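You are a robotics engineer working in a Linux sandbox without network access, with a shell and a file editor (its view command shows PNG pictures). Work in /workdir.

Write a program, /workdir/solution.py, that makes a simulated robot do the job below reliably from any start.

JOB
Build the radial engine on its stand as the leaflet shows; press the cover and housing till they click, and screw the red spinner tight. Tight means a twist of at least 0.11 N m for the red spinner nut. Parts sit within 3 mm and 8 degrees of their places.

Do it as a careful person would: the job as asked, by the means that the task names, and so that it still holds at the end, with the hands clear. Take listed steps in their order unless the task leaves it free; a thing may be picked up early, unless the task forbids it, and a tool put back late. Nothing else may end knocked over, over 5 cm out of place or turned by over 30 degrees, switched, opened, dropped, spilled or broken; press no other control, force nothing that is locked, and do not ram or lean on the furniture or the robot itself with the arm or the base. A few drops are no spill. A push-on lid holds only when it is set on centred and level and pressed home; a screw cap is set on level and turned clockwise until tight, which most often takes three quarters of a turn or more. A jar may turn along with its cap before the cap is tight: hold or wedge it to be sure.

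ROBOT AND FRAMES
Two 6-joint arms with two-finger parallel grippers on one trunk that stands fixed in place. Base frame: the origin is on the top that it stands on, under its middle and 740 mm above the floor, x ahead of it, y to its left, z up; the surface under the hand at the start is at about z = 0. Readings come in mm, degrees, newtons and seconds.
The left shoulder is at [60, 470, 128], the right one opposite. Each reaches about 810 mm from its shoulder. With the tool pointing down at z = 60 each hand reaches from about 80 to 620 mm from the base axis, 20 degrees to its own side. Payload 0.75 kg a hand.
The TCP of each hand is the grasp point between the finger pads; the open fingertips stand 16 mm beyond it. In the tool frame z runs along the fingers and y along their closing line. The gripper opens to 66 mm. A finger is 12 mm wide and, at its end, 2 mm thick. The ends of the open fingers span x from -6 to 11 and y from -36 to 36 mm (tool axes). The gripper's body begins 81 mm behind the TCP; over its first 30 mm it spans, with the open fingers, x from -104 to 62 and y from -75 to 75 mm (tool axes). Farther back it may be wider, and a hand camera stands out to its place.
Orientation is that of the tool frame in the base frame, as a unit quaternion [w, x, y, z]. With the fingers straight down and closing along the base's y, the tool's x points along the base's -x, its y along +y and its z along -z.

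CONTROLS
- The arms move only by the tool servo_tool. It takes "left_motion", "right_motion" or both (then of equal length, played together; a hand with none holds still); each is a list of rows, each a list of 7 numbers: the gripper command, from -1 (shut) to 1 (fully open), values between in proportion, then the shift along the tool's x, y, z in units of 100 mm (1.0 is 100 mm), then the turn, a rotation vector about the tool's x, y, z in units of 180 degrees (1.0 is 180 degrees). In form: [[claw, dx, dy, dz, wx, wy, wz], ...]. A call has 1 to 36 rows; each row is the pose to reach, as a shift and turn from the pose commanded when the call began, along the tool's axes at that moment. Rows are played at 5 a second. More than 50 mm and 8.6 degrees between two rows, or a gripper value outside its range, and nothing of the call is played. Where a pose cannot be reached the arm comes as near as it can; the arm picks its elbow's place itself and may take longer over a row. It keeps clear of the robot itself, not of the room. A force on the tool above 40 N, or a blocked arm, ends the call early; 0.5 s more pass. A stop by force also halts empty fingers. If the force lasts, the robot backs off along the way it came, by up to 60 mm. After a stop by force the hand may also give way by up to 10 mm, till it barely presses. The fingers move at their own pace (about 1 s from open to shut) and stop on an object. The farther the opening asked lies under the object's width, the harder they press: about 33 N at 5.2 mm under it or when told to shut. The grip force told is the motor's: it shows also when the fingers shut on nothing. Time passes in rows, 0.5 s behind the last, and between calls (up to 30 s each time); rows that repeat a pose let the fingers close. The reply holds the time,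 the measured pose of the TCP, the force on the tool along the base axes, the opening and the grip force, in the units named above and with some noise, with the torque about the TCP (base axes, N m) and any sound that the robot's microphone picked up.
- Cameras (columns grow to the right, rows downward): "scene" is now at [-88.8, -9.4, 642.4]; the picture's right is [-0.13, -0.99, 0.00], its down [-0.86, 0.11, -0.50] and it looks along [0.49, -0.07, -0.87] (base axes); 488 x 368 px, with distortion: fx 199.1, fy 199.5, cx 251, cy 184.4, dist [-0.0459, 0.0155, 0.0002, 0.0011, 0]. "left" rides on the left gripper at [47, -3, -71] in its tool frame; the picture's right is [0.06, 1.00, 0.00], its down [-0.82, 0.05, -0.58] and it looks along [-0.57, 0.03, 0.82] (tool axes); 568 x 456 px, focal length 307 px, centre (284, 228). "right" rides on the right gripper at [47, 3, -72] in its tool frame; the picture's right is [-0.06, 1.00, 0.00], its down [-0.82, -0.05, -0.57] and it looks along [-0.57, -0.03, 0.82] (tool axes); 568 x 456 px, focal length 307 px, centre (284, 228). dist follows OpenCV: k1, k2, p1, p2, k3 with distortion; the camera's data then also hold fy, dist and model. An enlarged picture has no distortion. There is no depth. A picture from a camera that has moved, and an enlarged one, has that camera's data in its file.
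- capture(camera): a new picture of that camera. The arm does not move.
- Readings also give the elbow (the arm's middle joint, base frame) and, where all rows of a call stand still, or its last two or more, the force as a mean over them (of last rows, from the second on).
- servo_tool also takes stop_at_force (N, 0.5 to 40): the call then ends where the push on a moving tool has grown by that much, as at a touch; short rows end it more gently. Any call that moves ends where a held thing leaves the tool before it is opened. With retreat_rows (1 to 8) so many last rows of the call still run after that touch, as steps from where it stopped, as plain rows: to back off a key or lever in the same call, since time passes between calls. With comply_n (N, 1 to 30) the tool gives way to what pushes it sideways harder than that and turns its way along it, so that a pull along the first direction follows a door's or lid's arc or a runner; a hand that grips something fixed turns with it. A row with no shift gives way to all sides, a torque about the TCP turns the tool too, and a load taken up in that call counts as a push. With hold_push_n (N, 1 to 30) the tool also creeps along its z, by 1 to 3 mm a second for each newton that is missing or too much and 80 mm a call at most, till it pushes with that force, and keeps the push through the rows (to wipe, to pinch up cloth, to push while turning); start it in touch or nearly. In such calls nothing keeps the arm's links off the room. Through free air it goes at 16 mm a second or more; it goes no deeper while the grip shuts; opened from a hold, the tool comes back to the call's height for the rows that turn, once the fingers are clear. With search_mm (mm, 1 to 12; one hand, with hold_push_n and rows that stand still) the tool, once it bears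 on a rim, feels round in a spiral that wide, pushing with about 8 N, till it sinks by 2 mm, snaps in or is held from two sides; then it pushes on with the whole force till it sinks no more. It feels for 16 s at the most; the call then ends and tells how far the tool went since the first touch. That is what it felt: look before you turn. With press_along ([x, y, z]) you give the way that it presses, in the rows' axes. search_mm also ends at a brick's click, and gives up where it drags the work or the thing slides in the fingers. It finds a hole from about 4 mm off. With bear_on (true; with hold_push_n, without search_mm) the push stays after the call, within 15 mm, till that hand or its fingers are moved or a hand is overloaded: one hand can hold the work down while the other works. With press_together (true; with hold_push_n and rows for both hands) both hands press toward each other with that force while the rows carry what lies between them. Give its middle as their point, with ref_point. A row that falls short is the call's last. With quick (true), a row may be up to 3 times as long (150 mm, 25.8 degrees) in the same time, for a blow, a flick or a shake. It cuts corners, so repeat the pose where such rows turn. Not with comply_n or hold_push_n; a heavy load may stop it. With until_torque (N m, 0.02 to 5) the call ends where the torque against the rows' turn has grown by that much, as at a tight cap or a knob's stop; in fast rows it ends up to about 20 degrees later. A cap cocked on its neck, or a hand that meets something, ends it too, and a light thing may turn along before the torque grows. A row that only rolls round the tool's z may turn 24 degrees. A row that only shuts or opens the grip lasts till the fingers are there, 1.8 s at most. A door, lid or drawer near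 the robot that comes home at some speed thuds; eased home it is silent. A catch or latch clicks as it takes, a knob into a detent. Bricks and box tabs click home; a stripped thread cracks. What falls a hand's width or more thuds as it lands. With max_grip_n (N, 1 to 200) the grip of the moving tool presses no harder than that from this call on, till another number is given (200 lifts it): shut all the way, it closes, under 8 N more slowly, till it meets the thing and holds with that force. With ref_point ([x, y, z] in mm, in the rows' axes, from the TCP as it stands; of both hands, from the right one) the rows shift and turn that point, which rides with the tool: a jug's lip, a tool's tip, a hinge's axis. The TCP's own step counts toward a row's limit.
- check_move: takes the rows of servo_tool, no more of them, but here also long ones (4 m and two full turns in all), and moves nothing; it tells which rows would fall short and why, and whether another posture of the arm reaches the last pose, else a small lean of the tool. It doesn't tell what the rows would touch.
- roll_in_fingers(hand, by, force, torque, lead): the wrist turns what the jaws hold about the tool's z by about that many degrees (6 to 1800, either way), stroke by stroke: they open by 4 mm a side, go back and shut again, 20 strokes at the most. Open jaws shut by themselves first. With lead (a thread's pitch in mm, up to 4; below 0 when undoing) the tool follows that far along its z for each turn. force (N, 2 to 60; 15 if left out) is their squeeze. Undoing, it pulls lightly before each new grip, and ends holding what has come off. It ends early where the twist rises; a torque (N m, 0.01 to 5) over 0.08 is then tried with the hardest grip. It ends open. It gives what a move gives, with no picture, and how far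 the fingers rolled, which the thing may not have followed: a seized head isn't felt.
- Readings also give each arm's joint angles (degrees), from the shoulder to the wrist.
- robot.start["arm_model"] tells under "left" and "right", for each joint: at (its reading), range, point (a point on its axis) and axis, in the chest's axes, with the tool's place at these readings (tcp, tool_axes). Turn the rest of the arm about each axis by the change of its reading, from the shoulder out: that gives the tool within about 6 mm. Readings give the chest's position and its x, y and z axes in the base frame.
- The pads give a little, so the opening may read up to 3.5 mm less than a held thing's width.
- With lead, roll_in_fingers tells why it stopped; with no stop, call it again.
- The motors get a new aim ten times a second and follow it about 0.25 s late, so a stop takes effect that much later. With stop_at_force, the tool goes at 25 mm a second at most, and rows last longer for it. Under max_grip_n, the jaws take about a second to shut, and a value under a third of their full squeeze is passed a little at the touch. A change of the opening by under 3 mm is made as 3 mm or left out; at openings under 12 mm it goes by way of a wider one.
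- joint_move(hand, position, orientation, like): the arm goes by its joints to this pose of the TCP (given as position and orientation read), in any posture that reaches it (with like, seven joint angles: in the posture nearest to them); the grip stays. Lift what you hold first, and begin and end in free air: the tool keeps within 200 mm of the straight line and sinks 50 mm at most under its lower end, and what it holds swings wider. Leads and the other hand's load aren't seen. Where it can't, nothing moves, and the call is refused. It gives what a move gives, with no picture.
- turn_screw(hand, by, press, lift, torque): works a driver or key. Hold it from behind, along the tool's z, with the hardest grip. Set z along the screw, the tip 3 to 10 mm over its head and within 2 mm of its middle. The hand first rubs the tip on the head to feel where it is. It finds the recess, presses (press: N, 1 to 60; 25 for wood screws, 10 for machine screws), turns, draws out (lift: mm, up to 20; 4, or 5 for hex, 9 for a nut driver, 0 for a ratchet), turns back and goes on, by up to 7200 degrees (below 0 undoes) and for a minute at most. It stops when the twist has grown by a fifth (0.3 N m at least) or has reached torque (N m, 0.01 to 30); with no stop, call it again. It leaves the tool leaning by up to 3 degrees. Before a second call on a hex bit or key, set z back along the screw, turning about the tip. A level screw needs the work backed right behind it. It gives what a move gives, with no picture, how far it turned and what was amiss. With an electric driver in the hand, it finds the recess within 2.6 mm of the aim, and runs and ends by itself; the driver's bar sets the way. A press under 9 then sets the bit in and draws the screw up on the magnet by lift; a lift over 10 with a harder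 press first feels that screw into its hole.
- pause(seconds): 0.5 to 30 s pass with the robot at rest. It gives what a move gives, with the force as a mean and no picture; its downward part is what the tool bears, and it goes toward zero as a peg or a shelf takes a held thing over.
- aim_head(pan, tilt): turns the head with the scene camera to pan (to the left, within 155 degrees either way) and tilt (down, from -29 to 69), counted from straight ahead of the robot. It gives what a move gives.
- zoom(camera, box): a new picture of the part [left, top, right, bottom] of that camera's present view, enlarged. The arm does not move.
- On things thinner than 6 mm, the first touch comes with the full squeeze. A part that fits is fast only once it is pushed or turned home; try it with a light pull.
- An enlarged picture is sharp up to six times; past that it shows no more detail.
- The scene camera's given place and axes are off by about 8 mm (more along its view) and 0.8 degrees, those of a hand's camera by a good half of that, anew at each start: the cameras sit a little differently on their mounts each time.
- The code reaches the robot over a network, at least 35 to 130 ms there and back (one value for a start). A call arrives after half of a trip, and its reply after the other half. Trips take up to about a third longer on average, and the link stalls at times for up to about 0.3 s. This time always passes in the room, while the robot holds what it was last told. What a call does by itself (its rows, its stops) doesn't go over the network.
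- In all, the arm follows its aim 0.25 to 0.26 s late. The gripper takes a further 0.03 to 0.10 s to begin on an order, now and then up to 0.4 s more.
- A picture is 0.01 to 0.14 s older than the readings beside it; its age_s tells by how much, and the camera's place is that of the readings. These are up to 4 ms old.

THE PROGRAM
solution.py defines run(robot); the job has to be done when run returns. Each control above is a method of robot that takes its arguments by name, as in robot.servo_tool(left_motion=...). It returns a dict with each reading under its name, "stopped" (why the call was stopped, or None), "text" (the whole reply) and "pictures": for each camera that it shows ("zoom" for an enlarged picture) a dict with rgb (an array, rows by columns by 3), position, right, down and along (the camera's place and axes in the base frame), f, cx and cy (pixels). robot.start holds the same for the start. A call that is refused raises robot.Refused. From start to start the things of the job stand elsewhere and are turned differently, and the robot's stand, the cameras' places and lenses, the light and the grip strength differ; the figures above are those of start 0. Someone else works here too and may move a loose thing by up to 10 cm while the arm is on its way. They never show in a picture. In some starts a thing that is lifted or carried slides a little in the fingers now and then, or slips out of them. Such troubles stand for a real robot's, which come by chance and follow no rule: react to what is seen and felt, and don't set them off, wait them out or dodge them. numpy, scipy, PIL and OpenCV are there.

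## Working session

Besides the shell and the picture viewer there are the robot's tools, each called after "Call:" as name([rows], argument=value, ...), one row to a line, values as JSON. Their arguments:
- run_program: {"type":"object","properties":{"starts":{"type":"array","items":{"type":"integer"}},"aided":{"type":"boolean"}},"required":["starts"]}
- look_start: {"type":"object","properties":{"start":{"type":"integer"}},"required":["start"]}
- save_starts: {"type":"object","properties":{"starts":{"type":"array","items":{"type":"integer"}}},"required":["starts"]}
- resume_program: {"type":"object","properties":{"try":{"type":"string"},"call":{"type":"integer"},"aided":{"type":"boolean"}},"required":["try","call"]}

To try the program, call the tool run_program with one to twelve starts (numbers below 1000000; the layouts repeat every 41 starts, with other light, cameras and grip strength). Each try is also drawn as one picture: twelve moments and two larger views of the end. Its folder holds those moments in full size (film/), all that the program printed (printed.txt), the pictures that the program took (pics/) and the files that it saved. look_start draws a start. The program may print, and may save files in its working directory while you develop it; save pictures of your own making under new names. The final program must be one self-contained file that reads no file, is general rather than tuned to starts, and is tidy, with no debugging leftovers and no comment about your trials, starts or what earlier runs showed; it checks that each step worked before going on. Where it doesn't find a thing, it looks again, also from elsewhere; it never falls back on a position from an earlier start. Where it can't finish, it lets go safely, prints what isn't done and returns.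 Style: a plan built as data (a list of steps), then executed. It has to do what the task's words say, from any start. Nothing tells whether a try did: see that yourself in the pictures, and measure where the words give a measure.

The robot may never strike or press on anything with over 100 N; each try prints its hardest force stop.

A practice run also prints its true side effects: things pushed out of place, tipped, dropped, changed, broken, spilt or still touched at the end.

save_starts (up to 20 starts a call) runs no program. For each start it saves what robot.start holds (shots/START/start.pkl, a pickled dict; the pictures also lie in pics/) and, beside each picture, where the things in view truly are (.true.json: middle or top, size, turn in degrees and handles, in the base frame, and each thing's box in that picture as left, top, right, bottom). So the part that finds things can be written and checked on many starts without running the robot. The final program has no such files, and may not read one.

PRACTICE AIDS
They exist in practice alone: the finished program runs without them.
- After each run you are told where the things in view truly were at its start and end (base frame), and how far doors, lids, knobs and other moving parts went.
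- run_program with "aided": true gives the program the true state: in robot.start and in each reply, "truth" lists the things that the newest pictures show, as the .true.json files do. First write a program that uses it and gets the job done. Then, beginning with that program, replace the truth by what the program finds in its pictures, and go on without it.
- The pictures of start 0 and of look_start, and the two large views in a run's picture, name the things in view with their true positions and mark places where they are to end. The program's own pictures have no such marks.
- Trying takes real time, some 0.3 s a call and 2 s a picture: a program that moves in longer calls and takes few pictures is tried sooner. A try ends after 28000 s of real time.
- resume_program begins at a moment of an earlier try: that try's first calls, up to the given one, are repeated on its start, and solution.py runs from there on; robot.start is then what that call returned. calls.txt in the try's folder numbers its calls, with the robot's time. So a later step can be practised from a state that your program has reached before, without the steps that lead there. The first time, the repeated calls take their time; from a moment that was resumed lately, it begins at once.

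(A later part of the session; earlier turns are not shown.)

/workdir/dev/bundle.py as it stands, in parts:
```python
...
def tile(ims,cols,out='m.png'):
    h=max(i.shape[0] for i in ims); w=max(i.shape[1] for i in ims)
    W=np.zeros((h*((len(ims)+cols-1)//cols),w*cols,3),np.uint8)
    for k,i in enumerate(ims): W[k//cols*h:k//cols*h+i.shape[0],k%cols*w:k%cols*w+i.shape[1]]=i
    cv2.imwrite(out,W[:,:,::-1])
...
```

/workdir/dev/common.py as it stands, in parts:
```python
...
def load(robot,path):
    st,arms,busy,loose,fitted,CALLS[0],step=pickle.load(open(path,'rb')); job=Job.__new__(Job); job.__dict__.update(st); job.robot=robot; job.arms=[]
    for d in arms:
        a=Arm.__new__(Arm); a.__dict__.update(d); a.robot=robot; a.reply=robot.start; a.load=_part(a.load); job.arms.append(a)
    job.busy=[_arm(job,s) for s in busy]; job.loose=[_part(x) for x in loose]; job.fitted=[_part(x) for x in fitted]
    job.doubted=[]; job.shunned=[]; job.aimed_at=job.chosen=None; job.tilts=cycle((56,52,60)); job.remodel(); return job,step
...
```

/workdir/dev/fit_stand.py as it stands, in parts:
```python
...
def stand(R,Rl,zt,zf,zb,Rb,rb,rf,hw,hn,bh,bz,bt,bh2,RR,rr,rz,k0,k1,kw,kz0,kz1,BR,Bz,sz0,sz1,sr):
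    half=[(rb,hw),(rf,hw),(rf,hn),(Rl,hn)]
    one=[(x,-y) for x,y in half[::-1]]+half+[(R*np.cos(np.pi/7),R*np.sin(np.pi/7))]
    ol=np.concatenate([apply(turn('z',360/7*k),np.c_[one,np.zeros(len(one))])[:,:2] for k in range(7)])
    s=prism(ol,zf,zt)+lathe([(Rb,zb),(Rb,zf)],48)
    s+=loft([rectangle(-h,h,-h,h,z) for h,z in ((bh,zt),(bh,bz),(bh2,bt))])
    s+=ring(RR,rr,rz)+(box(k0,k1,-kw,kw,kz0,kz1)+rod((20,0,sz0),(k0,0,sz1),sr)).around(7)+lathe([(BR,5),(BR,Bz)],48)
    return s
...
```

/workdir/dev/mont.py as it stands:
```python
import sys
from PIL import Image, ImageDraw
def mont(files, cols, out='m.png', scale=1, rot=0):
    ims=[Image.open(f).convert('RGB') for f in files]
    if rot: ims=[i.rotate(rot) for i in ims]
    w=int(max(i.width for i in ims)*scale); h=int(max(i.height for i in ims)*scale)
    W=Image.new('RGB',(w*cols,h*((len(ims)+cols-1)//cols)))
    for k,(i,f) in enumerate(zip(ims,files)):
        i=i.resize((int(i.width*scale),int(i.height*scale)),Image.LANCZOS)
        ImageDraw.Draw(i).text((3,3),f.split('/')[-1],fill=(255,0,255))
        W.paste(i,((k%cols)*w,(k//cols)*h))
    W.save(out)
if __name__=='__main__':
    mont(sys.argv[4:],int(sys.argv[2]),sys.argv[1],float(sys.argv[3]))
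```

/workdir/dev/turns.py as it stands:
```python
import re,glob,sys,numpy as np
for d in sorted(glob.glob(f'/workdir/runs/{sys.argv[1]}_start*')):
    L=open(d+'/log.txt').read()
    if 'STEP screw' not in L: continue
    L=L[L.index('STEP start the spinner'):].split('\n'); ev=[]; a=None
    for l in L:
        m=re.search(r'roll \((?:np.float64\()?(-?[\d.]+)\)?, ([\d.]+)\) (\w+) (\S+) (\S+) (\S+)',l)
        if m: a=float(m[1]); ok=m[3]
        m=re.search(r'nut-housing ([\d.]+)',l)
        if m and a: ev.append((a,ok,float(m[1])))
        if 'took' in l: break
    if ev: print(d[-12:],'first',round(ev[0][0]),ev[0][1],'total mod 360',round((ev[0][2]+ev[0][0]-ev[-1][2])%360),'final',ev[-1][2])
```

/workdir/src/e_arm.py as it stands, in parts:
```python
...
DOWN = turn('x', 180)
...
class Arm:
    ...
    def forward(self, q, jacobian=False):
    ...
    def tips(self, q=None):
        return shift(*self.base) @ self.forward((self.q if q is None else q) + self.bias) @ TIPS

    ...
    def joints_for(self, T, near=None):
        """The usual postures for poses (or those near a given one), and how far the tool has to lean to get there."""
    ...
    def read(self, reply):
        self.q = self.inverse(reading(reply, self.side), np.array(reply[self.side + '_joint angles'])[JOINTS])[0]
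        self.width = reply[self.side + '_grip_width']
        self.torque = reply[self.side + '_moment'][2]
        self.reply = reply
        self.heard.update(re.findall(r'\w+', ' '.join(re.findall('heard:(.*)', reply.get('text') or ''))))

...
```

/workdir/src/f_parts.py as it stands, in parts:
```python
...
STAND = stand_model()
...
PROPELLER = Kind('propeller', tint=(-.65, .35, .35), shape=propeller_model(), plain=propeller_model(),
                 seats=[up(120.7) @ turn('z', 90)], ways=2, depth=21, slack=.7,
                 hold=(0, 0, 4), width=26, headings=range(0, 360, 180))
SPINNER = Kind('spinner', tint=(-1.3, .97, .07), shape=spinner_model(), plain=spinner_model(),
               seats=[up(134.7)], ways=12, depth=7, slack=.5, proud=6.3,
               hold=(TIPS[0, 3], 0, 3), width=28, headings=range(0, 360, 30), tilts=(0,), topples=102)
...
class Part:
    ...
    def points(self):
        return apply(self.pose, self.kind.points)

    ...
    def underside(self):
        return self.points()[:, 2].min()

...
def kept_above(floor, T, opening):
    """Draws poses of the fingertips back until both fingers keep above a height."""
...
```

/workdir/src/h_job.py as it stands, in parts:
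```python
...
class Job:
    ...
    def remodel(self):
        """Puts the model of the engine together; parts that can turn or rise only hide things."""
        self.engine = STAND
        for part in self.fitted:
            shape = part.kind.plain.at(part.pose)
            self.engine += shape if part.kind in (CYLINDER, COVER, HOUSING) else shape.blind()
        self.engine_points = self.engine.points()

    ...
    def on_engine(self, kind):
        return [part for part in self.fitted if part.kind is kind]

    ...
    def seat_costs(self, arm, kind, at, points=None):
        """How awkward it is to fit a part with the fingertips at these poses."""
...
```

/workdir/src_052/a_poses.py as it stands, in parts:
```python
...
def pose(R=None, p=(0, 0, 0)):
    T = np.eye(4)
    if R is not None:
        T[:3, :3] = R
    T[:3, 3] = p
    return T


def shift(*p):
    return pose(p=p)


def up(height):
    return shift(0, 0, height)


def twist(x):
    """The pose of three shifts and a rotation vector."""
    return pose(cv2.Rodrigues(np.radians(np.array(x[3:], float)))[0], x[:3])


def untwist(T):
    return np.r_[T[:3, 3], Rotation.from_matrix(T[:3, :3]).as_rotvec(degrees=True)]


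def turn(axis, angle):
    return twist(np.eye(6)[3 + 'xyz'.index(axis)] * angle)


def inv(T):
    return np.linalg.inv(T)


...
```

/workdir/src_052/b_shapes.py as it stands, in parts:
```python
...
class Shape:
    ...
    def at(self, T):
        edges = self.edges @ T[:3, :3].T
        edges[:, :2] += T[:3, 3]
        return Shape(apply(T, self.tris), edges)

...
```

```bash
cd /workdir && for s in 339 298; do awk '/STEP start the spinner/{c++} c>=1' runs/055_start$s/log.txt | grep -v '^\[[0-9]*\]  *\(true\|cylinder\|see_\)' | head -32 | cut -c1-220; grep "calibrated ('left" runs/055_start$s/log.txt; echo; done; grep -n 'both: stand\|STEP\|Trouble' runs/055_start35/log.txt | cut -c1-150 | sed -n 30,110p; python3 dev/turns.py 055
```

```text
[662] STEP start the spinner on its thread t 771.9 real 1066
[662]   CHOOSE spinner [231.81 446.65   5.     0.     0.     0.06] seat 0 left grasp 30 0
[665]       locate spinner 0.80
[665]   CHOOSE spinner [228.27 445.4    1.84 -12.84   0.42   2.95] seat 0 left grasp 60 0
[668]       locate spinner 0.87
[668]   CHOOSE spinner [227.94 445.2    2.43 -12.76   1.91  13.41] seat 0 left grasp 60 0
[672]    home_in [ 0.49  0.36 -0.33 -0.02 -0.05 -0.33] [ 0.  -0.8  3.3]
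[674] REFUSED joint_move it found no way there; nothing moved
[674] Trouble: it found no way there; nothing moved.
[674] failed: start the spinner on its thread
[674] STEP unload t 787.6 real 1081
[674] STEP open_hands t 787.6 real 1081
[676]    grip (55.8,) 55.8
[678] STEP find the stand and the parts t 791.6 real 1084
[690]    found all stand [361.9    7.08   0.     0.     0.    -0.83]
[690]        spinner [234. 447.   5.   0.   0.   0.]
[690] STEP see_propeller t 798.2 real 1097
[692] STEP review t 804.7 real 1102
[692] STEP look for hidden parts t 804.7 real 1102
[692] STEP start the spinner on its thread t 804.7 real 1102
[692]   CHOOSE spinner [233.79 446.7    5.     0.     0.     0.06] seat 0 left grasp 30 0
[695]       locate spinner 0.65
[695]   CHOOSE spinner [229.87 446.03   1.2   -7.05   2.35  13.36] seat 0 left grasp 30 0
[697]    home_in [ 0.4   0.37  0.16 -0.04  0.04  0.09] [ 1.  -1.1  3.5]
[703]    home_in [-0.17 -0.13 -0.16  0.07 -0.01  0.04] [ 0.9 -0.6  3.1]
[704]    grip (0,) 25.8
[708]    held [ 3.02  0.96  0.5  -1.76  2.26 18.24] 25.8
[713]    home_in [ 0.72 -0.34 -2.04  1.46  1.75  0.27] [ 0.9 -1.1  3. ]
[715]    home_in [ 0.72 -0.42  0.07  0.37  0.39 -0.11] [ 0.9 -2.7  1.7]
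[717]    held [ 2.93  1.01  0.41 -1.69  2.23 19.81] 25.8
[717]    both: stand [363.28   7.35  -1.28   0.02   0.    -0.83] rel [  0.24   1.98  18.33   0.66   0.28 118.42]
[719]    lined up [-0.47 -0.28  8.72  1.05 -0.59 -0.17]
[46]    calibrated ('left',) [ 1.36  0.23 -0.11 -3.55  0.25  1.16] [ -6.65 -11.26  -0.66] [-0.48  0.08  0.01  0.08  0.4  -0.04]

[604] STEP start the spinner on its thread t 710.6 real 1023
[604]   CHOOSE spinner [233.72 454.66   5.     0.     0.     0.05] seat 0 left grasp 30 0
[607]       locate spinner 0.87
[607]   CHOOSE spinner [232.02 452.62   3.25 -12.83   1.61  14.1 ] seat 0 left grasp 60 0
[610]       locate spinner 0.89
[610]   CHOOSE spinner [231.88 452.96   3.61 -12.65   1.83  14.74] seat 0 left grasp 60 0
[614]    home_in [-0.24  0.16 -0.24 -0.3  -0.12 -0.05] [ 1.6 -1.2  2.8]
[616] REFUSED joint_move it found no way there; nothing moved
[616] Trouble: it found no way there; nothing moved.
[616] failed: start the spinner on its thread
[616] STEP unload t 726.1 real 1035
[616] STEP open_hands t 726.1 real 1035
[618]    grip (56.0,) 55.9
[620] STEP find the stand and the parts t 730.1 real 1037
[632]    found all stand [371.27  15.79   0.     0.     0.     0.05]
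[632]        spinner [236. 454.   5.   0.   0.   0.]
[632] STEP see_propeller t 736.8 real 1046
[634] STEP review t 743.2 real 1050
[634] STEP look for hidden parts t 743.2 real 1050
[634] STEP start the spinner on its thread t 743.2 real 1050
[634]   CHOOSE spinner [235.99 454.03   5.     0.     0.     0.1 ] seat 0 left grasp 30 0
[637]       locate spinner 0.84
[637]   CHOOSE spinner [234.07 452.14   3.51 -13.42   0.44   4.33] seat 0 left grasp 90 0
[640]       locate spinner 0.92
[640]   CHOOSE spinner [234.07 452.32   4.24 -13.35  -0.37  -7.08] seat 0 left grasp 90 0
[642]    home_in [-0.16  0.08  0.47  0.13  0.11  0.27] [ 0.6 -1.9  3.9]
[644]    home_in [-0.11  0.17 -0.21 -0.37 -0.03 -0.23] [ 0.9 -0.7  2.9]
[645]    grip (0,) 27.0
[649]    held [-0.7   3.76  3.44 -0.15  0.2  97.96] 27.0
[654]    home_in [-1.28  0.72 -2.46  0.13 -0.02  0.14] [-7.6  9.2 -3.4]
[658]    home_in [ 0.81  0.51 -0.72 -0.12  0.08 -0.23] [-2.7  4.1 -0.8]
[660]    held [-0.72  3.72  3.5  -0.31  0.46 98.07] 27.0
[46]    calibrated ('left',) [ 0.55  0.42 -0.21 -3.5   0.19  1.24] [-3.73 -5.79  0.44] [-0.3   0.1  -0.05 -0.01  0.48 -0.04]

222:[289]    both: stand [375.    11.6    0.86  -0.29   0.16  -0.43] rel [ 0.47  0.42 29.5   0.41  0.19 -0.26]
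229:[298]    both: stand [375.51  12.42   0.4   -0.11   0.21  -0.45] rel [-0.48  0.25 15.55  0.2  -0.   -0.19]
234:[301]    both: stand [375.5   12.86   0.35  -0.02   0.29  -0.6 ] rel [ 0.02 -0.16  2.33  0.36  0.1   0.11]
239:[304]    both: stand [375.61  12.7    0.19   0.01   0.19  -0.45] rel [ 0.09 -0.24  2.21  0.18 -0.08  0.08]
244:[310] STEP set the cover on t 323.9 real 337
259:[335]    both: stand [376.55  14.28   1.86   0.27   0.01  -0.61] rel [ 0.44  1.17 15.09  0.31 -0.2  -0.21]
265:[342]    both: stand [375.74  12.79   0.29  -0.13   0.26  -0.47] rel [-0.4   0.6   5.41  0.02  0.17  0.05]
269:[345]    both: stand [375.84  12.89   0.15  -0.09   0.29  -0.46] rel [-0.07  0.09  1.37  0.16  0.02  0.03]
274:[351] STEP press the cover till it clicks t 366.7 real 383
285:[365] STEP fit gear 1 t 385.8 real 412
291:[378] Trouble: the gear is not in the fingers.
293:[378] STEP unload t 404.7 real 436
294:[378] STEP open_hands t 404.7 real 436
296:[382] STEP find the stand and the parts t 409.1 real 439
312:[394] STEP see_propeller t 414.4 real 448
313:[394] STEP review t 414.4 real 448
314:[394] STEP look for hidden parts t 414.4 real 448
315:[394] STEP fit gear 1 t 414.4 real 448
329:[413]    both: stand [375.73  14.8    0.73   0.03   0.08  -2.41] rel [ 0.95 -1.25 18.2  -0.37  0.32  1.4 ]
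336:[418]    both: stand [375.51  14.4    1.01   0.02   0.32  -2.54] rel [ 0.26 -0.46  4.54 -0.52 -0.81 -0.11]
341:[421]    both: stand [375.9   14.32   0.3   -0.03   0.1   -2.39] rel [ 0.01  0.14 -0.19 -0.57  0.57  0.17]
346:[427] STEP fit gear 2 t 475.0 real 560
360:[448]    both: stand [375.15  13.91   0.28   0.13   0.15  -2.58] rel [-0.24 -1.52 20.11  0.42  0.94  1.79]
367:[453]    both: stand [375.66  13.2    0.58  -0.04  -0.07  -2.54] rel [ 0.12  0.19  5.37  0.14 -0.04 -0.06]
372:[456]    both: stand [375.38  13.55  -0.19   0.13   0.2   -2.39] rel [-0.55 -0.22  0.3   0.35  1.41  0.14]
380:[465] STEP fit gear 3 t 542.5 real 667
394:[485]    both: stand [375.9   13.62   0.73  -0.18   0.22  -2.4 ] rel [ 0.57 -1.   18.48 -0.16  0.17  2.21]
402:[493]    both: stand [376.17  13.55   0.68  -0.19   0.22  -2.43] rel [-0.11  0.18 19.98 -0.03  0.02  0.22]
410:[501]    both: stand [376.37  13.56   0.73  -0.21   0.08  -2.52] rel [ 0.25 -0.41 20.37 -0.4   0.16  0.36]
417:[508]    both: stand [376.68  13.56   0.49  -0.2    0.13  -2.5 ] rel [ 0.28  0.02  4.47 -0.11 -0.25  0.67]
422:[511]    both: stand [376.55  13.77   0.21  -0.2    0.14  -2.45] rel [-0.69 -0.44 -0.63 -0.33  0.12  0.46]
427:[517] STEP fit gear 4 t 639.1 real 871
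441:[537]    both: stand [375.89  13.54   1.07  -0.11   0.48  -2.64] rel [-0.24 -0.78 19.63 -0.44  0.45  1.98]
448:[544]    both: stand [376.21  13.86   0.67   0.04   0.38  -2.62] rel [-0.33  0.18  4.23  0.15  0.86  0.11]
453:[547]    both: stand [376.09  13.05   0.58  -0.25   0.33  -2.53] rel [-0.04 -0.74 -0.47 -0.27 -0.01  0.91]
458:[553] STEP set the housing on t 717.7 real 1012
472:[573]    both: stand [376.02  14.82   0.89   0.13   0.03  -0.84] rel [ 0.31 -1.66 11.51  0.06  0.53  0.51]
479:[578]    both: stand [376.41  14.06   0.46   0.06  -0.03  -0.53] rel [ 0.42  0.34  1.08 -0.16 -0.08 -0.57]
484:[581]    both: stand [376.45  14.06   0.51   0.05   0.04  -0.46] rel [-0.19 -0.33  1.19 -0.29  0.1  -0.54]
489:[587] STEP press the housing till it clicks t 757.2 real 1059
499:[604] STEP put the propeller on t 778.0 real 1100
512:[624]    both: stand [376.89  15.2    2.08   0.41  -0.    -0.71] rel [ 0.19  0.07 29.63 -0.31  0.08 -0.21]
518:[629]    both: stand [376.83  14.14   1.33   0.19   0.04  -0.73] rel [-0.15  0.33 16.06 -0.64 -0.69  0.36]
522:[632]    both: stand [376.32  13.92   0.05  -0.02   0.25  -0.83] rel [-0.06  0.48 -0.71 -0.49  0.07  0.12]
527:[638] STEP start the spinner on its thread t 811.5 real 1166
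543:[670]    both: stand [377.41  14.53   0.42   0.31  -0.33  -0.59] rel [  -1.4    -0.82   15.54   -1.76   -1.84 -149.75]
549:[675]    both: stand [377.67  14.78  -0.02   0.4   -0.24  -0.39] rel [  -0.38   -0.06    6.21    0.49   -0.28 -147.23]
556:[683] STEP screw the spinner tight t 858.9 real 1249
663:[803] STEP set the propeller straight t 1028.9 real 1649
685:[838] STEP take the hands away t 1087.0 real 1709
055_start298 first 20 True total mod 360 71 final 46.0
/055_start33 first 20 True total mod 360 73 final 52.0
055_start339 first 20 True total mod 360 73 final 220.0
/055_start35 first 20 True total mod 360 71 final 329.0
/055_start74 first 20 True total mod 360 74 final 19.0
/055_start76 first 20 True total mod 360 73 final 111.0
```

```bash
cd /workdir && sed -n 527,690p runs/055_start35/log.txt | cut -c1-230; sed -n 285,292p runs/055_start35/log.txt
```

```text
[638] STEP start the spinner on its thread t 811.5 real 1166
[638]   CHOOSE spinner [225.66 453.76   5.     0.     0.     0.03] seat 0 left grasp 180 0
[643]       locate spinner 0.82
[643]   CHOOSE spinner [229.54 453.12   6.68 -13.25   0.03  -0.52] seat 0 left grasp 180 0
[646]       locate spinner 0.85
[646]   CHOOSE spinner [229.45 452.65   6.   -13.22   0.1   -0.83] seat 0 left grasp 180 0
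[650]    home_in [ 0.09 -1.08  0.25  0.17 -0.02 -0.37] [ 0.6 -1.1  3.8]
[652]    home_in [-0.06 -0.24 -0.05  0.09 -0.09 -0.11] [ 1.1 -0.8  3.6]
[653]    grip (0,) 26.9
[657]       see_load spinner 0.78
[657]    held [  -4.21   -0.14    4.14   -0.36    0.07 -178.42] 26.9
[662]    home_in [ 0.34 -0.18 -3.28  1.57  2.27 -0.11] [ 0.1 -1.4  2.9]
[668]    home_in [-0.44  0.7   1.17  0.42  0.34  0.02] [ 1.  -2.   2.6]
[670]       see_load spinner 0.66
[670]    held [  -5.18   -0.29    4.28   -3.57   -1.59 -178.91] 26.2
[670]       see_engine stand 0.78
[670]    both: stand [377.41  14.53   0.42   0.31  -0.33  -0.59] rel [  -1.4    -0.82   15.54   -1.76   -1.84 -149.75]
[672]    lined up [ 0.37 -0.29  5.16 -0.11  0.21  0.16]
[673]    sink [9.2] [ 2.  -2.5  7.4] load z 140.9
[675]       see_load spinner 0.61
[675]    held [ -5.14  -0.08   4.29   2.85   1.75 178.23] 26.2
[675]       see_engine stand 0.77
[675]    both: stand [377.67  14.78  -0.02   0.4   -0.24  -0.39] rel [  -0.38   -0.06    6.21    0.49   -0.28 -147.23]
[676]    roll (20, 2) True 127.0 0.13 145.0
[677]       YAWS {'propeller': (89.0, 127.0), 'cover': (-92.0, 80.0), 'housing': (-50.0, 110.0), 'nut': (-30.0, 156.0)} nut-housing 20.0
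[679]    grip (36.2,) 36.0
[683]       see_engine stand 0.73
[683]       see_seat spinner 0.74
[683]    seat [-0.45  0.16  0.48 -0.15 -0.37  2.51]
[683] STEP screw the spinner tight t 858.9 real 1249
[685]       see_engine stand 0.83
[687]    home_in [ 0.29 -0.91  0.46 -0.26 -0.03  0.15] [ 0.6 -1.9  3.2]
[690]       see_engine stand 0.72
[690]       see_seat spinner 0.66
[690]    seat [ 0.06  0.15  2.38  0.04  0.23 -3.88]
[691]    grip (48,) 48.3
[692]    roll (np.float64(-94.86461183968652), 22) True -29.9 -0.09 136.5
[693]    roll (np.float64(-94.95365098062781), 22) True 65.0 -0.08 136.5
[694]    roll (np.float64(-94.99719470109876), 22) True 159.9 -0.1 132.4
[696]    home_in [ 0.97  0.86 -0.5   0.21  0.13 -0.41] [ 1.2 -2.   3.4]
[697]    grip (0,) 26.6
[698]    roll (np.float64(320.3960527229031), 12) True -159.4 0.13 142.7
[699]       YAWS {'propeller': (117.0, 127.0), 'cover': (-92.0, 80.0), 'housing': (-50.0, 110.0), 'nut': (8.0, 155.0)} nut-housing 58.0
[701]    grip (48,) 47.6
[703]       see_engine stand 0.67
[703]       see_seat spinner 0.65
[703]    seat [-0.08  0.14  0.03  0.01 -0.07 -2.96]
[704]    grip (48,) 47.6
[705]    roll (np.float64(-106.58242683733523), 22) True -53.9 -0.05 137.5
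[706]    roll (np.float64(-106.94755551403537), 22) True 53.4 -0.08 137.0
[707]    roll (np.float64(-106.56940788316652), 22) True 159.6 -0.07 131.9
[709]    home_in [-0.14 -0.54  0.21 -0.01 -0.11  0.14] [ 0.2 -1.7  5. ]
[710]    grip (0,) 26.6
[711]    roll (np.float64(319.3904080483719), 12) True -159.3 0.08 136.4
[712]       YAWS {'propeller': (147.0, 127.0), 'cover': (-92.0, 80.0), 'housing': (-50.0, 110.0), 'nut': (48.0, 154.0)} nut-housing 98.0
[714]    grip (48,) 47.6
[716]       see_engine stand 0.65
[716]       see_seat spinner 0.72
[716]    seat [ 0.02  0.14  0.12  0.21 -0.08  3.29]
[717]    grip (48,) 47.6
[718]    roll (np.float64(-106.52388063059296), 22) True -53.7 -0.07 130.4
[719]    roll (np.float64(-106.83954797095122), 22) True 53.0 -0.09 131.7
[720]    roll (np.float64(-106.98644077677986), 22) True 160.1 -0.07 131.8
[724]    home_in [ 0.3  -0.4  -0.75  0.07  0.36 -0.12] [ 1.7 -3.1  3.8]
[725]    grip (0,) 26.9
[726]    roll (np.float64(320.22850770294804), 12) True -159.3 0.09 139.3
[727]       YAWS {'propeller': (29.0, 127.0), 'cover': (-92.0, 80.0), 'housing': (-50.0, 110.0), 'nut': (88.0, 153.0)} nut-housing 138.0
[729]    grip (48,) 47.9
[731]       see_engine stand 0.54
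[731]       see_seat spinner 0.66
[731]    seat [ 0.06  0.05  0.07  0.02  0.06 -2.2 ]
[732]    grip (48,) 47.9
[733]    roll (np.float64(-106.5273671888807), 22) True -53.8 -0.06 134.9
[734]    roll (np.float64(-106.87787500944243), 22) True 53.3 -0.05 134.7
[735]    roll (np.float64(-106.72227486659027), 22) True 160.2 -0.1 134.4
[737]    home_in [-0.18  0.13  0.74 -0.14  0.06 -0.02] [-7.1  8.9 -1.9]
[738]    grip (0,) 26.9
[739]    roll (np.float64(320.2080003148281), 12) True -159.4 0.05 135.2
[740]       YAWS {'propeller': (29.0, 127.0), 'cover': (-92.0, 80.0), 'housing': (-50.0, 110.0), 'nut': (128.0, 152.0)} nut-housing 178.0
[742]    grip (48,) 47.9
[744]       see_engine stand 0.54
[744]       see_seat spinner 0.69
[744]    seat [ 0.05  0.07 -0.03 -0.02  0.12  2.21]
[745]    grip (48,) 47.9
[746]    roll (np.float64(-106.60632642131422), 22) True -53.5 -0.11 131.9
[747]    roll (np.float64(-106.72598840694289), 22) True 53.4 -0.07 132.4
[748]    roll (np.float64(-106.6459666978383), 22) True 159.9 -0.07 128.5
[750]    home_in [ 0.38 -0.19 -1.16  0.2   0.08 -0.11] [ 1.3 -2.   3. ]
[751]    grip (0,) 26.9
[752]    roll (np.float64(319.90894755675686), 12) True -159.3 0.08 138.3
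[753]       YAWS {'propeller': (148.0, 127.0), 'cover': (-92.0, 80.0), 'housing': (-50.0, 110.0), 'nut': (170.0, 151.0)} nut-housing 220.0
[755]    grip (48,) 47.6
[757]       see_engine stand 0.61
[757]       see_seat spinner 0.67
[757]    seat [-0.02  0.15 -0.13  0.12 -0.15  1.06]
[758]    grip (48,) 47.6
[759]    roll (np.float64(-106.53636537183752), 22) True -53.2 -0.12 132.7
[760]    roll (np.float64(-106.61810445782723), 22) True 52.7 -0.07 132.8
[761]    roll (np.float64(-107.25158447266222), 22) True 160.3 -0.08 132.8
[763]    home_in [-0.39 -0.21 -0.91  0.11  0.32  0.17] [ 1.  -2.6  3.4]
[764]    grip (0,) 25.9
[765]    servo_tool SAYS ['stopped in row 24 (left hand): the torque grew by the amount asked; the commanded pose is now the measured one']
[765]    roll (np.float64(276.2958461051028), 12) False -101.6 -0.22 134.0
[766]       YAWS {'propeller': (-158.0, 127.0), 'cover': (-92.0, 80.0), 'housing': (-54.0, 110.0), 'nut': (-85.0, 150.0)} nut-housing 329.0
[768]    grip (48,) 47.6
[770]       see_engine stand 0.61
[770]       see_seat spinner 0.74
[770]    seat [ 0.05  0.49  0.48 -0.25  0.2   0.82]
[771]    grip (48,) 47.6
[772]    roll (np.float64(-87.17166291628172), 22) True -14.9 -0.1 129.1
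[773]    roll (np.float64(-87.42517652402593), 22) True 72.4 -0.1 129.1
[774]    roll (np.float64(-87.63130943801717), 22) True 160.1 -0.12 130.6
[780]    home_in [ 0.1   0.04 -1.2   0.27  0.2  -0.27] [ 0.9 -1.4  2.9]
[781]    grip (0,) 26.6
[782]    servo_tool SAYS ['stopped in row 2 (left hand): the torque grew by the amount asked; the commanded pose is now the measured one']
[782]    roll (np.float64(138.8758276025709), 12) False 156.6 -0.26 138.0
[783]       YAWS {'propeller': (37.0, 127.0), 'cover': (-92.0, 80.0), 'housing': (-54.0, 110.0), 'nut': (-79.0, 150.0)} nut-housing 335.0
[785]    grip (48,) 48.3
[787]       see_engine stand 0.60
[787]       see_seat spinner 0.66
[787]    seat [-0.03  0.03 -0.01  0.05 -0.05 -0.37]
[788]    grip (48,) 48.3
[789]    roll (np.float64(-1.1459435301564251), 22) True 157.1 -0.09 136.7
[790]    roll (np.float64(-1.4314676888999287), 22) True 158.7 -0.09 134.5
[791]    roll (np.float64(-1.3487100748725993), 22) True 160.0 -0.14 130.6
[793]    home_in [-0.09 -0.22 -0.2   0.09 -0.1   0.27] [-0.1 -0.6  1.9]
[794]    grip (0,) 25.9
[795]    push (9,) [378.46  10.31 132.9 ] [ 1.1 -2.1 10. ]
[796]    servo_tool SAYS ['stopped in row 8 (left hand): the torque grew by the amount asked; the commanded pose is now the measured one']
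[796]    roll (25, 3.2) False 140.2 -0.19 132.6
[797]       YAWS {'propeller': (28.0, 127.0), 'cover': (-92.0, 80.0), 'housing': (-63.0, 110.0), 'nut': (-95.0, 150.0)} nut-housing 328.0
[798]    servo_tool SAYS ['stopped in row 3 (left hand): the torque grew by the amount asked; the commanded pose is now the measured one']
[798]    roll (25, 3.2) False 137.6 -0.22 132.7
[799]       YAWS {'propeller': (27.0, 127.0), 'cover': (-92.0, 80.0), 'housing': (-65.0, 110.0), 'nut': (-96.0, 150.0)} nut-housing 329.0
[801]    grip (35.5,) 35.7
[803] The spinner took 0.30 N m.
[803] STEP set the propeller straight t 1028.9 real 1649
[805]       see_engine stand 0.67
[805]       see_propeller propeller 0.87
[805]    propeller -62.631667101495225
[806]       YAWS {'propeller': (27.0, 127.0), 'cover': (-92.0, 80.0), 'housing': (-65.0, 110.0), 'nut': (-96.0, 150.0)} nut-housing 329.0
[810]       see_engine stand 0.83
[814]    home_in [-0.13  0.46  0.22  0.17  0.09 -0.24] [-1.5 -1.   1.9]
[817]    servo_tool SAYS ['stopped in row 3 (right hand): the held thing left the tool; the commanded pose is now the measured one']
[817]    grip (26,) 25.9
[819]    grip (35.9,) 36.0
[823]       see_engine stand 0.63
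[823]       see_propeller propeller 0.90
[823]    propeller -8.482905232207187
[824]       YAWS {'propeller': (76.0, 127.0), 'cover': (-98.0, 80.0), 'housing': (-71.0, 110.0), 'nut': (-102.0, 150.0)} nut-housing 329.0
[826]       see_engine stand 0.81
[828]    home_in [-0.15 -0.2  -0.13 -0.01  0.01 -0.09] [0.1 1.4 2.7]
[831]    grip (26,) 25.9
[833]    grip (35.9,) 36.0
[837]       see_engine stand 0.71
[837]       see_propeller propeller 0.88
[837]    propeller 1.422065609044708
[838]       YAWS {'propeller': (85.0, 127.0), 'cover': (-98.0, 80.0), 'housing': (-71.0, 110.0), 'nut': (-102.0, 150.0)} nut-housing 329.0
[838] STEP take the hands away t 1087.0 real 1709
[840] The engine is built.
[840] end t 1093.2 real 1712
[365] STEP fit gear 1 t 385.8 real 412
[365]   CHOOSE gear [ 352.   -382.87    5.      0.      0.     -0.03] seat -90 right grasp 60 -10
[368]       locate gear 0.85
[368]   CHOOSE gear [ 346.57 -382.9     4.33    0.08   -0.26   -4.47] seat -90 right grasp 60 -10
[372]    home_in [ 0.58  0.17 -0.01  0.   -0.31 -0.09] [0.2 1.6 2.9]
[374]    grip (0,) 0.0
[378] Trouble: the gear is not in the fingers.
[378] failed: fit gear 1
```

```bash
cd /workdir && export OMP_NUM_THREADS=1; sed -n 804,826p runs/055_start35/calls.txt; ls runs/055_start35/film; rm -f m.png; python3 dev/mont.py m.png 2 1 runs/055_start35/d0805.jpg runs/055_start35/d0810.jpg runs/055_start35/d0823.jpg runs/055_start35/d0826.jpg; cat runs/055_start35/pics/810_*.json; cat > dev/sq35.py <<'E'
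import glob,pickle,sys,os,re
src=''.join(open(f).read() for f in sorted(glob.glob('src/[a-y]_*.py')))+open('dev/common.py').read()
import builtins
exec(src)
P=builtins.print
class R: start={}
job,step=load(R,'runs/055_start35/s_803.pkl'); P(step)
part=job.on_engine(PROPELLER)[0]; part.pose=up(120.7)@turn('z',90-62.63); job.remodel()
blades = np.array([turn('z', side) @ shift(72, 0, -3) @ turn('z', way) @ turn('y', tilt) @ DOWN for side in (0, 180) for way in (0, 180) for tilt in (-15, 0, 15)])
others = sum((p.kind.plain.at(p.pose) for p in job.fitted if p is not part), STAND).points()
grasps=part.pose@blades
costs = np.array([job.seat_costs(arm, part.kind, job.stand @ grasps, others) for arm in job.arms]); P(costs.round(1))
a, g = np.unravel_index((costs - [[arm in job.busy] for arm in job.arms]).argmin(), costs.shape); arm=job.arms[a]; P(a,g,untwist(job.stand@grasps[g]@DOWN))
q=arm.joints_for(job.stand@grasps[g])[0]; P(q)
arc = job.stand @ np.array([turn('z', a) @ grasps[g] for a in np.linspace(0, 49, 6)[1:]])
Q,m=arm.joints_for(arc,np.tile(q,(5,1))); P(Q,m)
for qq,A in zip(Q,arc): P(untwist(inv(A)@arm.tips(qq)))
E
python3 dev/sq35.py
```

```text
804 1033.4 s servo_tool
805 1033.5 s capture
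806 1034.3 s capture
807 1035.2 s joint_move
808 1039.7 s servo_tool
809 1046.7 s servo_tool
810 1046.8 s capture
811 1048.3 s joint_move
812 1049.1 s joint_move
813 1050.0 s joint_move
814 1050.9 s joint_move
815 1051.8 s joint_move
816 1053.8 s servo_tool
817 1056.2 s servo_tool
818 1057.0 s joint_move
819 1058.4 s servo_tool
820 1059.3 s joint_move
821 1060.2 s joint_move
822 1065.7 s servo_tool
823 1065.8 s capture
824 1066.9 s capture
825 1072.1 s servo_tool
826 1072.2 s capture
00_0s.png
01_38s.png
02_74s.png
03_126s.png
04_182s.png
05_252s.png
06_351s.png
07_472s.png
08_653s.png
09_814s.png
10_956s.png
11_1093s.png
{"position": [413.8, -12.1, 221.2], "right": [-0.5255, -0.8484, -0.0644], "down": [-0.7194, 0.4026, 0.566], "along": [-0.4542, 0.3437, -0.8219], "f": 307.4, "cx": 284.0, "cy": 228.0, "age_s": 0.041}set the propeller straight
[[   6.3   19.    50.3   54.1   18.4    5.1    5.     5.9    6.1    3.4    3.     3.2]
 [  45.1  432.5 1178.8 1269.2  502.4   67.9   12.1    2.9    3.2    0.6    0.     8.4]]
1 10 [313.52 -18.51 117.63  -0.06  -0.16  26.83]
[  60.27   31.82   61.08    3.55   86.37 -148.56]
[[  58.99   30.35   63.56    3.56   85.35 -159.64]
 [  57.58   29.47   65.04    3.57   84.75 -170.85]
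 [  57.76   28.64   66.53   -0.53   83.5  -172.  ]
 [  58.35   27.09   69.56   -5.77   79.94 -172.  ]
 [  59.32   24.75   74.5   -12.42   73.68 -172.  ]] [ 0.    0.    9.44 19.48 28.55]
[ 0.  0. -0.  0. -0.  0.]
[-0.  0.  0. -0. -0. -0.]
[ 0.14  1.37 -0.09 -3.99  1.03  8.04]
[ 0.26  3.08 -0.35 -9.21  2.92 16.27]
[  0.31   5.13  -0.9  -16.     5.53  22.76]
```

View /workdir/m.png

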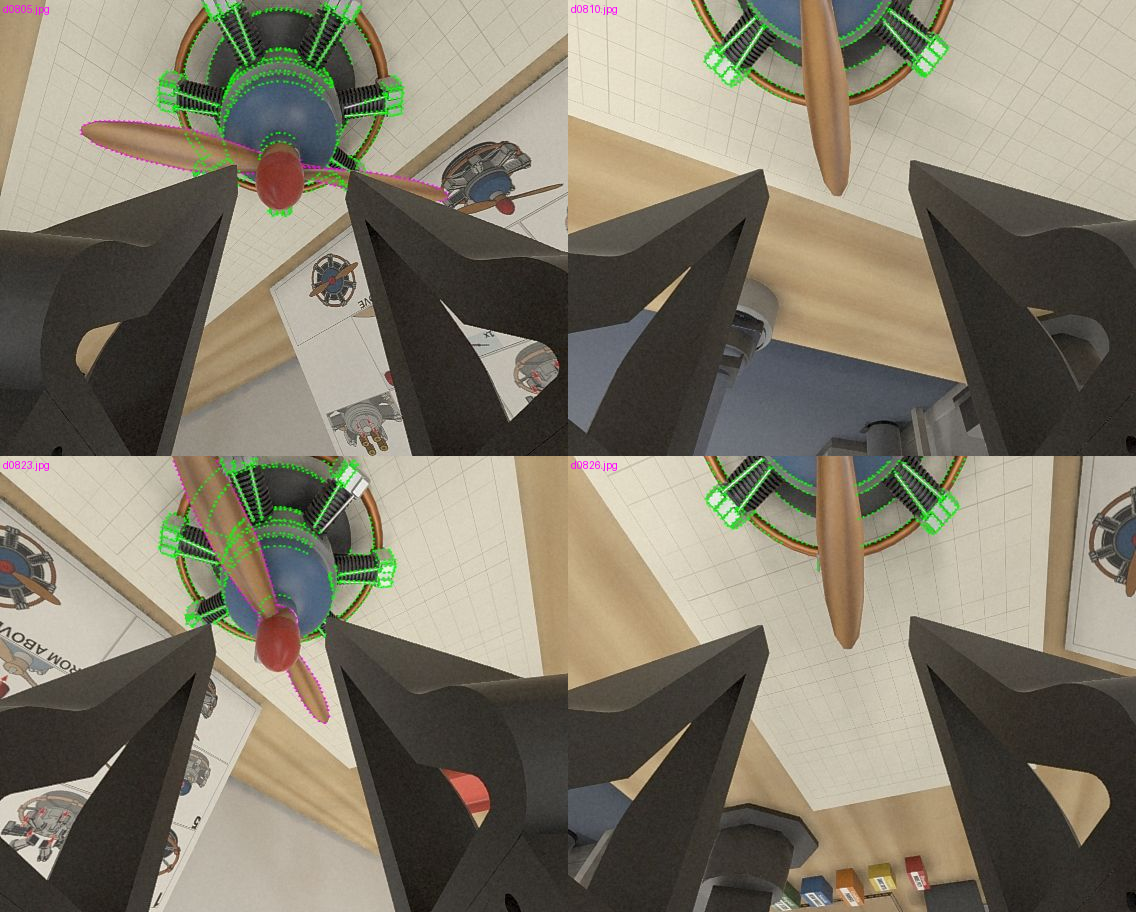

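```bash
cd /workdir && export OMP_NUM_THREADS=1; cat > dev/gap.py <<'E'
import glob,pickle,sys,os,re
src=''.join(open(f).read() for f in sorted(glob.glob('src/[a-y]_*.py')))+open('dev/common.py').read()
import builtins
exec(src)
P=builtins.print
class R: start={}
def gap(arm,q):
    shoulder = (inv(arm.forward(q) @ up(-126)) @ np.r_[arm.points[1], 1])[..., :3]
    return np.linalg.norm(np.abs(shoulder) - [0, 19, 0], axis=-1) - 147
for f,x,h,ok in (('055_start339/s_662',[227.94,445.2,2.43,-12.76,1.91,13.41],60,0),('055_start339/s_692',[229.87,446.03,1.2,-7.05,2.35,13.36],30,1),('055_start298/s_604',[231.88,452.96,3.61,-12.65,1.83,14.74],60,0),('055_start298/s_634',[234.07,452.32,4.24,-13.35,-0.37,-7.08],90,1),('055_start35/s_638',[229.45,452.65,6.,-13.22,0.1,-0.83],180,1)):
    job,step=load(R,f'runs/{f}.pkl'); arm=job.arms[0]; part=Part(SPINNER,twist(x))
    at=kept_above(part.underside(),part.grasps()[::3],46); q=arm.joints_for(at)[0]
    P(f,h,ok,'q',q[h//30].round(),'tcp',arm.forward(q[h//30]+arm.trim)[:3,3].round(),'\n gap',gap(arm,q).round(),'\n cmd',gap(arm,q+arm.trim).round(),'\n cost',job.costs(SPINNER,[part],SPINNER.seats)[0][0,0,::3].round(1))
E
python3 dev/gap.py; grep -h -B8 'REFUSED' runs/0{4,5}*/log.txt | grep 'CHOOSE\|REFUSED' | tail -30; awk '/STEP start the spinner/{c++} c>=1' runs/055_start76/log.txt | head -30
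```

```text
055_start339/s_662 60 0 q [ -13.  -17.  153.   20.   48. -144.] tcp [242. 459.  26.] 
 gap [32. 23. 16. 12. 15. 22. 32. 23. 16. 12. 15. 22.] 
 cmd [33. 25. 17. 14. 17. 24. 33. 25. 17. 14. 17. 24.] 
 cost [18.9 48.1 36.6 34.7 23.6 19.7 16.9 29.2 36.6 34.7 29.7 24.4]
055_start339/s_692 30 1 q [  -6.  -17.  152.   13.   47. -163.] tcp [240. 456.  22.] 
 gap [35. 26. 18. 16. 19. 27. 35. 26. 18. 16. 19. 27.] 
 cmd [35. 26. 19. 16. 19. 27. 35. 26. 19. 16. 19. 27.] 
 cost [29.2 27.9 33.3 32.3 24.9 17.2 17.1 24.5 33.3 33.1 28.2 21.4]
055_start298/s_604 60 0 q [ -12.  -17.  153.   20.   48. -145.] tcp [243. 458.  27.] 
 gap [32. 24. 16. 12. 15. 22. 31. 24. 16. 12. 15. 22.] 
 cmd [34. 27. 19. 15. 18. 25. 34. 27. 19. 15. 18. 25.] 
 cost [16.4 39.9 22.4 20.9 20.  16.6 15.8 20.2 22.4 20.9 20.  18.1]
055_start298/s_634 90 1 q [ -13.  -16.  152.   21.   48. -115.] tcp [242. 457.  24.] 
 gap [34. 27. 19. 15. 18. 25. 34. 27. 19. 15. 18. 25.] 
 cmd [34. 27. 19. 16. 18. 25. 34. 27. 19. 16. 18. 25.] 
 cost [16.2 41.3 22.5 21.  20.6 14.6 15.7 20.1 22.5 21.  20.6 16.3]
055_start35/s_638 180 1 q [-10. -20. 155.  14.  50. -21.] tcp [217. 461.  24.] 
 gap [15.  9.  1. -3. -1.  5. 15.  9.  1. -3. -1.  5.] 
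 cmd [16. 10.  2. -2. -1.  6. 16. 10.  2. -2. -1.  6.] 
 cost [17.7 35.1 36.6 48.2 49.8 32.2 16.6 22.  39.4 54.1 48.5 30.2]
[585]   CHOOSE spinner [233.77 455.44   5.     0.     0.     0.07] seat 0 left grasp 30 0
[588]   CHOOSE spinner [230.06 452.72   2.44  -9.8    1.54  13.48] seat 0 left grasp 60 0
[591]   CHOOSE spinner [230.51 452.4    3.27 -12.44   1.7   13.79] seat 0 left grasp 60 0
[597] REFUSED joint_move it found no way there; nothing moved
[745]   CHOOSE spinner [231.82 446.65   5.     0.     0.     0.06] seat 0 left grasp 30 0
[748]   CHOOSE spinner [226.51 444.31   1.36 -12.78   1.73  13.57] seat 0 left grasp 60 0
[751]   CHOOSE spinner [226.48 443.97   1.78 -12.7    2.04  13.84] seat 0 left grasp 60 0
[757] REFUSED joint_move it found no way there; nothing moved
[12] REFUSED joint_move it found no way there; nothing moved
[21] REFUSED joint_move it found no way there; nothing moved
[30] REFUSED joint_move it found no way there; nothing moved
[40] REFUSED joint_move it found no way there; nothing moved
[50] REFUSED joint_move it found no way there; nothing moved
[62] REFUSED joint_move it found no way there; nothing moved
[72] REFUSED joint_move it found no way there; nothing moved
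[81] REFUSED joint_move it found no way there; nothing moved
[90] REFUSED joint_move it found no way there; nothing moved
[99] REFUSED joint_move it found no way there; nothing moved
[109] REFUSED joint_move it found no way there; nothing moved
[604]   CHOOSE spinner [233.72 454.66   5.     0.     0.     0.05] seat 0 left grasp 30 0
[607]   CHOOSE spinner [232.02 452.62   3.25 -12.83   1.61  14.1 ] seat 0 left grasp 60 0
[610]   CHOOSE spinner [231.88 452.96   3.61 -12.65   1.83  14.74] seat 0 left grasp 60 0
[616] REFUSED joint_move it found no way there; nothing moved
[662]   CHOOSE spinner [231.81 446.65   5.     0.     0.     0.06] seat 0 left grasp 30 0
[665]   CHOOSE spinner [228.27 445.4    1.84 -12.84   0.42   2.95] seat 0 left grasp 60 0
[668]   CHOOSE spinner [227.94 445.2    2.43 -12.76   1.91  13.41] seat 0 left grasp 60 0
[674] REFUSED joint_move it found no way there; nothing moved
[607] STEP start the spinner on its thread t 695.5 real 997
[607]   CHOOSE spinner [210.56 455.64   5.     0.     0.     0.04] seat 0 left grasp 180 0
[612]       locate spinner 0.13
[612]       locate spinner 0.45
[615]       locate spinner 0.19
[615]       locate spinner 0.43
[615] Trouble: the spinner is not where it was.
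[615] failed: start the spinner on its thread
[615] STEP unload t 707.7 real 1008
[615] STEP open_hands t 707.7 real 1008
[617]    grip (56.4,) 56.5
[619] STEP find the stand and the parts t 713.1 real 1011
[631]    found all stand [361.26  16.38   0.     0.     0.     0.13]
[631]        spinner [252. 488.   5.   0.   0.   0.]
[631]        true red spinner nut [263.0, 492.0, 16.0] [28.0, 28.0, 31.0] -45.0 tilt 0
[631] STEP see_propeller t 716.7 real 1019
[633]       see_engine stand 0.70
[633]       see_propeller propeller 0.83
[633] STEP review t 723.2 real 1023
[633] STEP look for hidden parts t 723.2 real 1023
[633] STEP start the spinner on its thread t 723.2 real 1023
[633]   CHOOSE spinner [252. 488.   5.   0.   0.   0.] seat 0 left grasp 30 0
[636]       locate spinner 0.75
[636]   CHOOSE spinner [257.13 493.46   2.12   0.37  -0.51  11.17] seat 0 left grasp 30 0
[640]    home_in [ 0.69  0.18 -0.17 -0.24  0.1  -0.06] [ 1.2 -1.3  3.4]
[642]    home_in [ 0.21  0.67 -0.2   0.08  0.1  -0.07] [ 1.8 -1.9  3.8]
[643]    grip (0,) 25.8
[647]       see_load spinner 0.76
[647]    held [ 3.54  1.14  2.35  0.06 -0.22 18.53] 25.8
[652]    home_in [ 0.43 -0.24 -1.19  0.8   1.03  0.09] [ 0.8 -0.9  3.1]
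```

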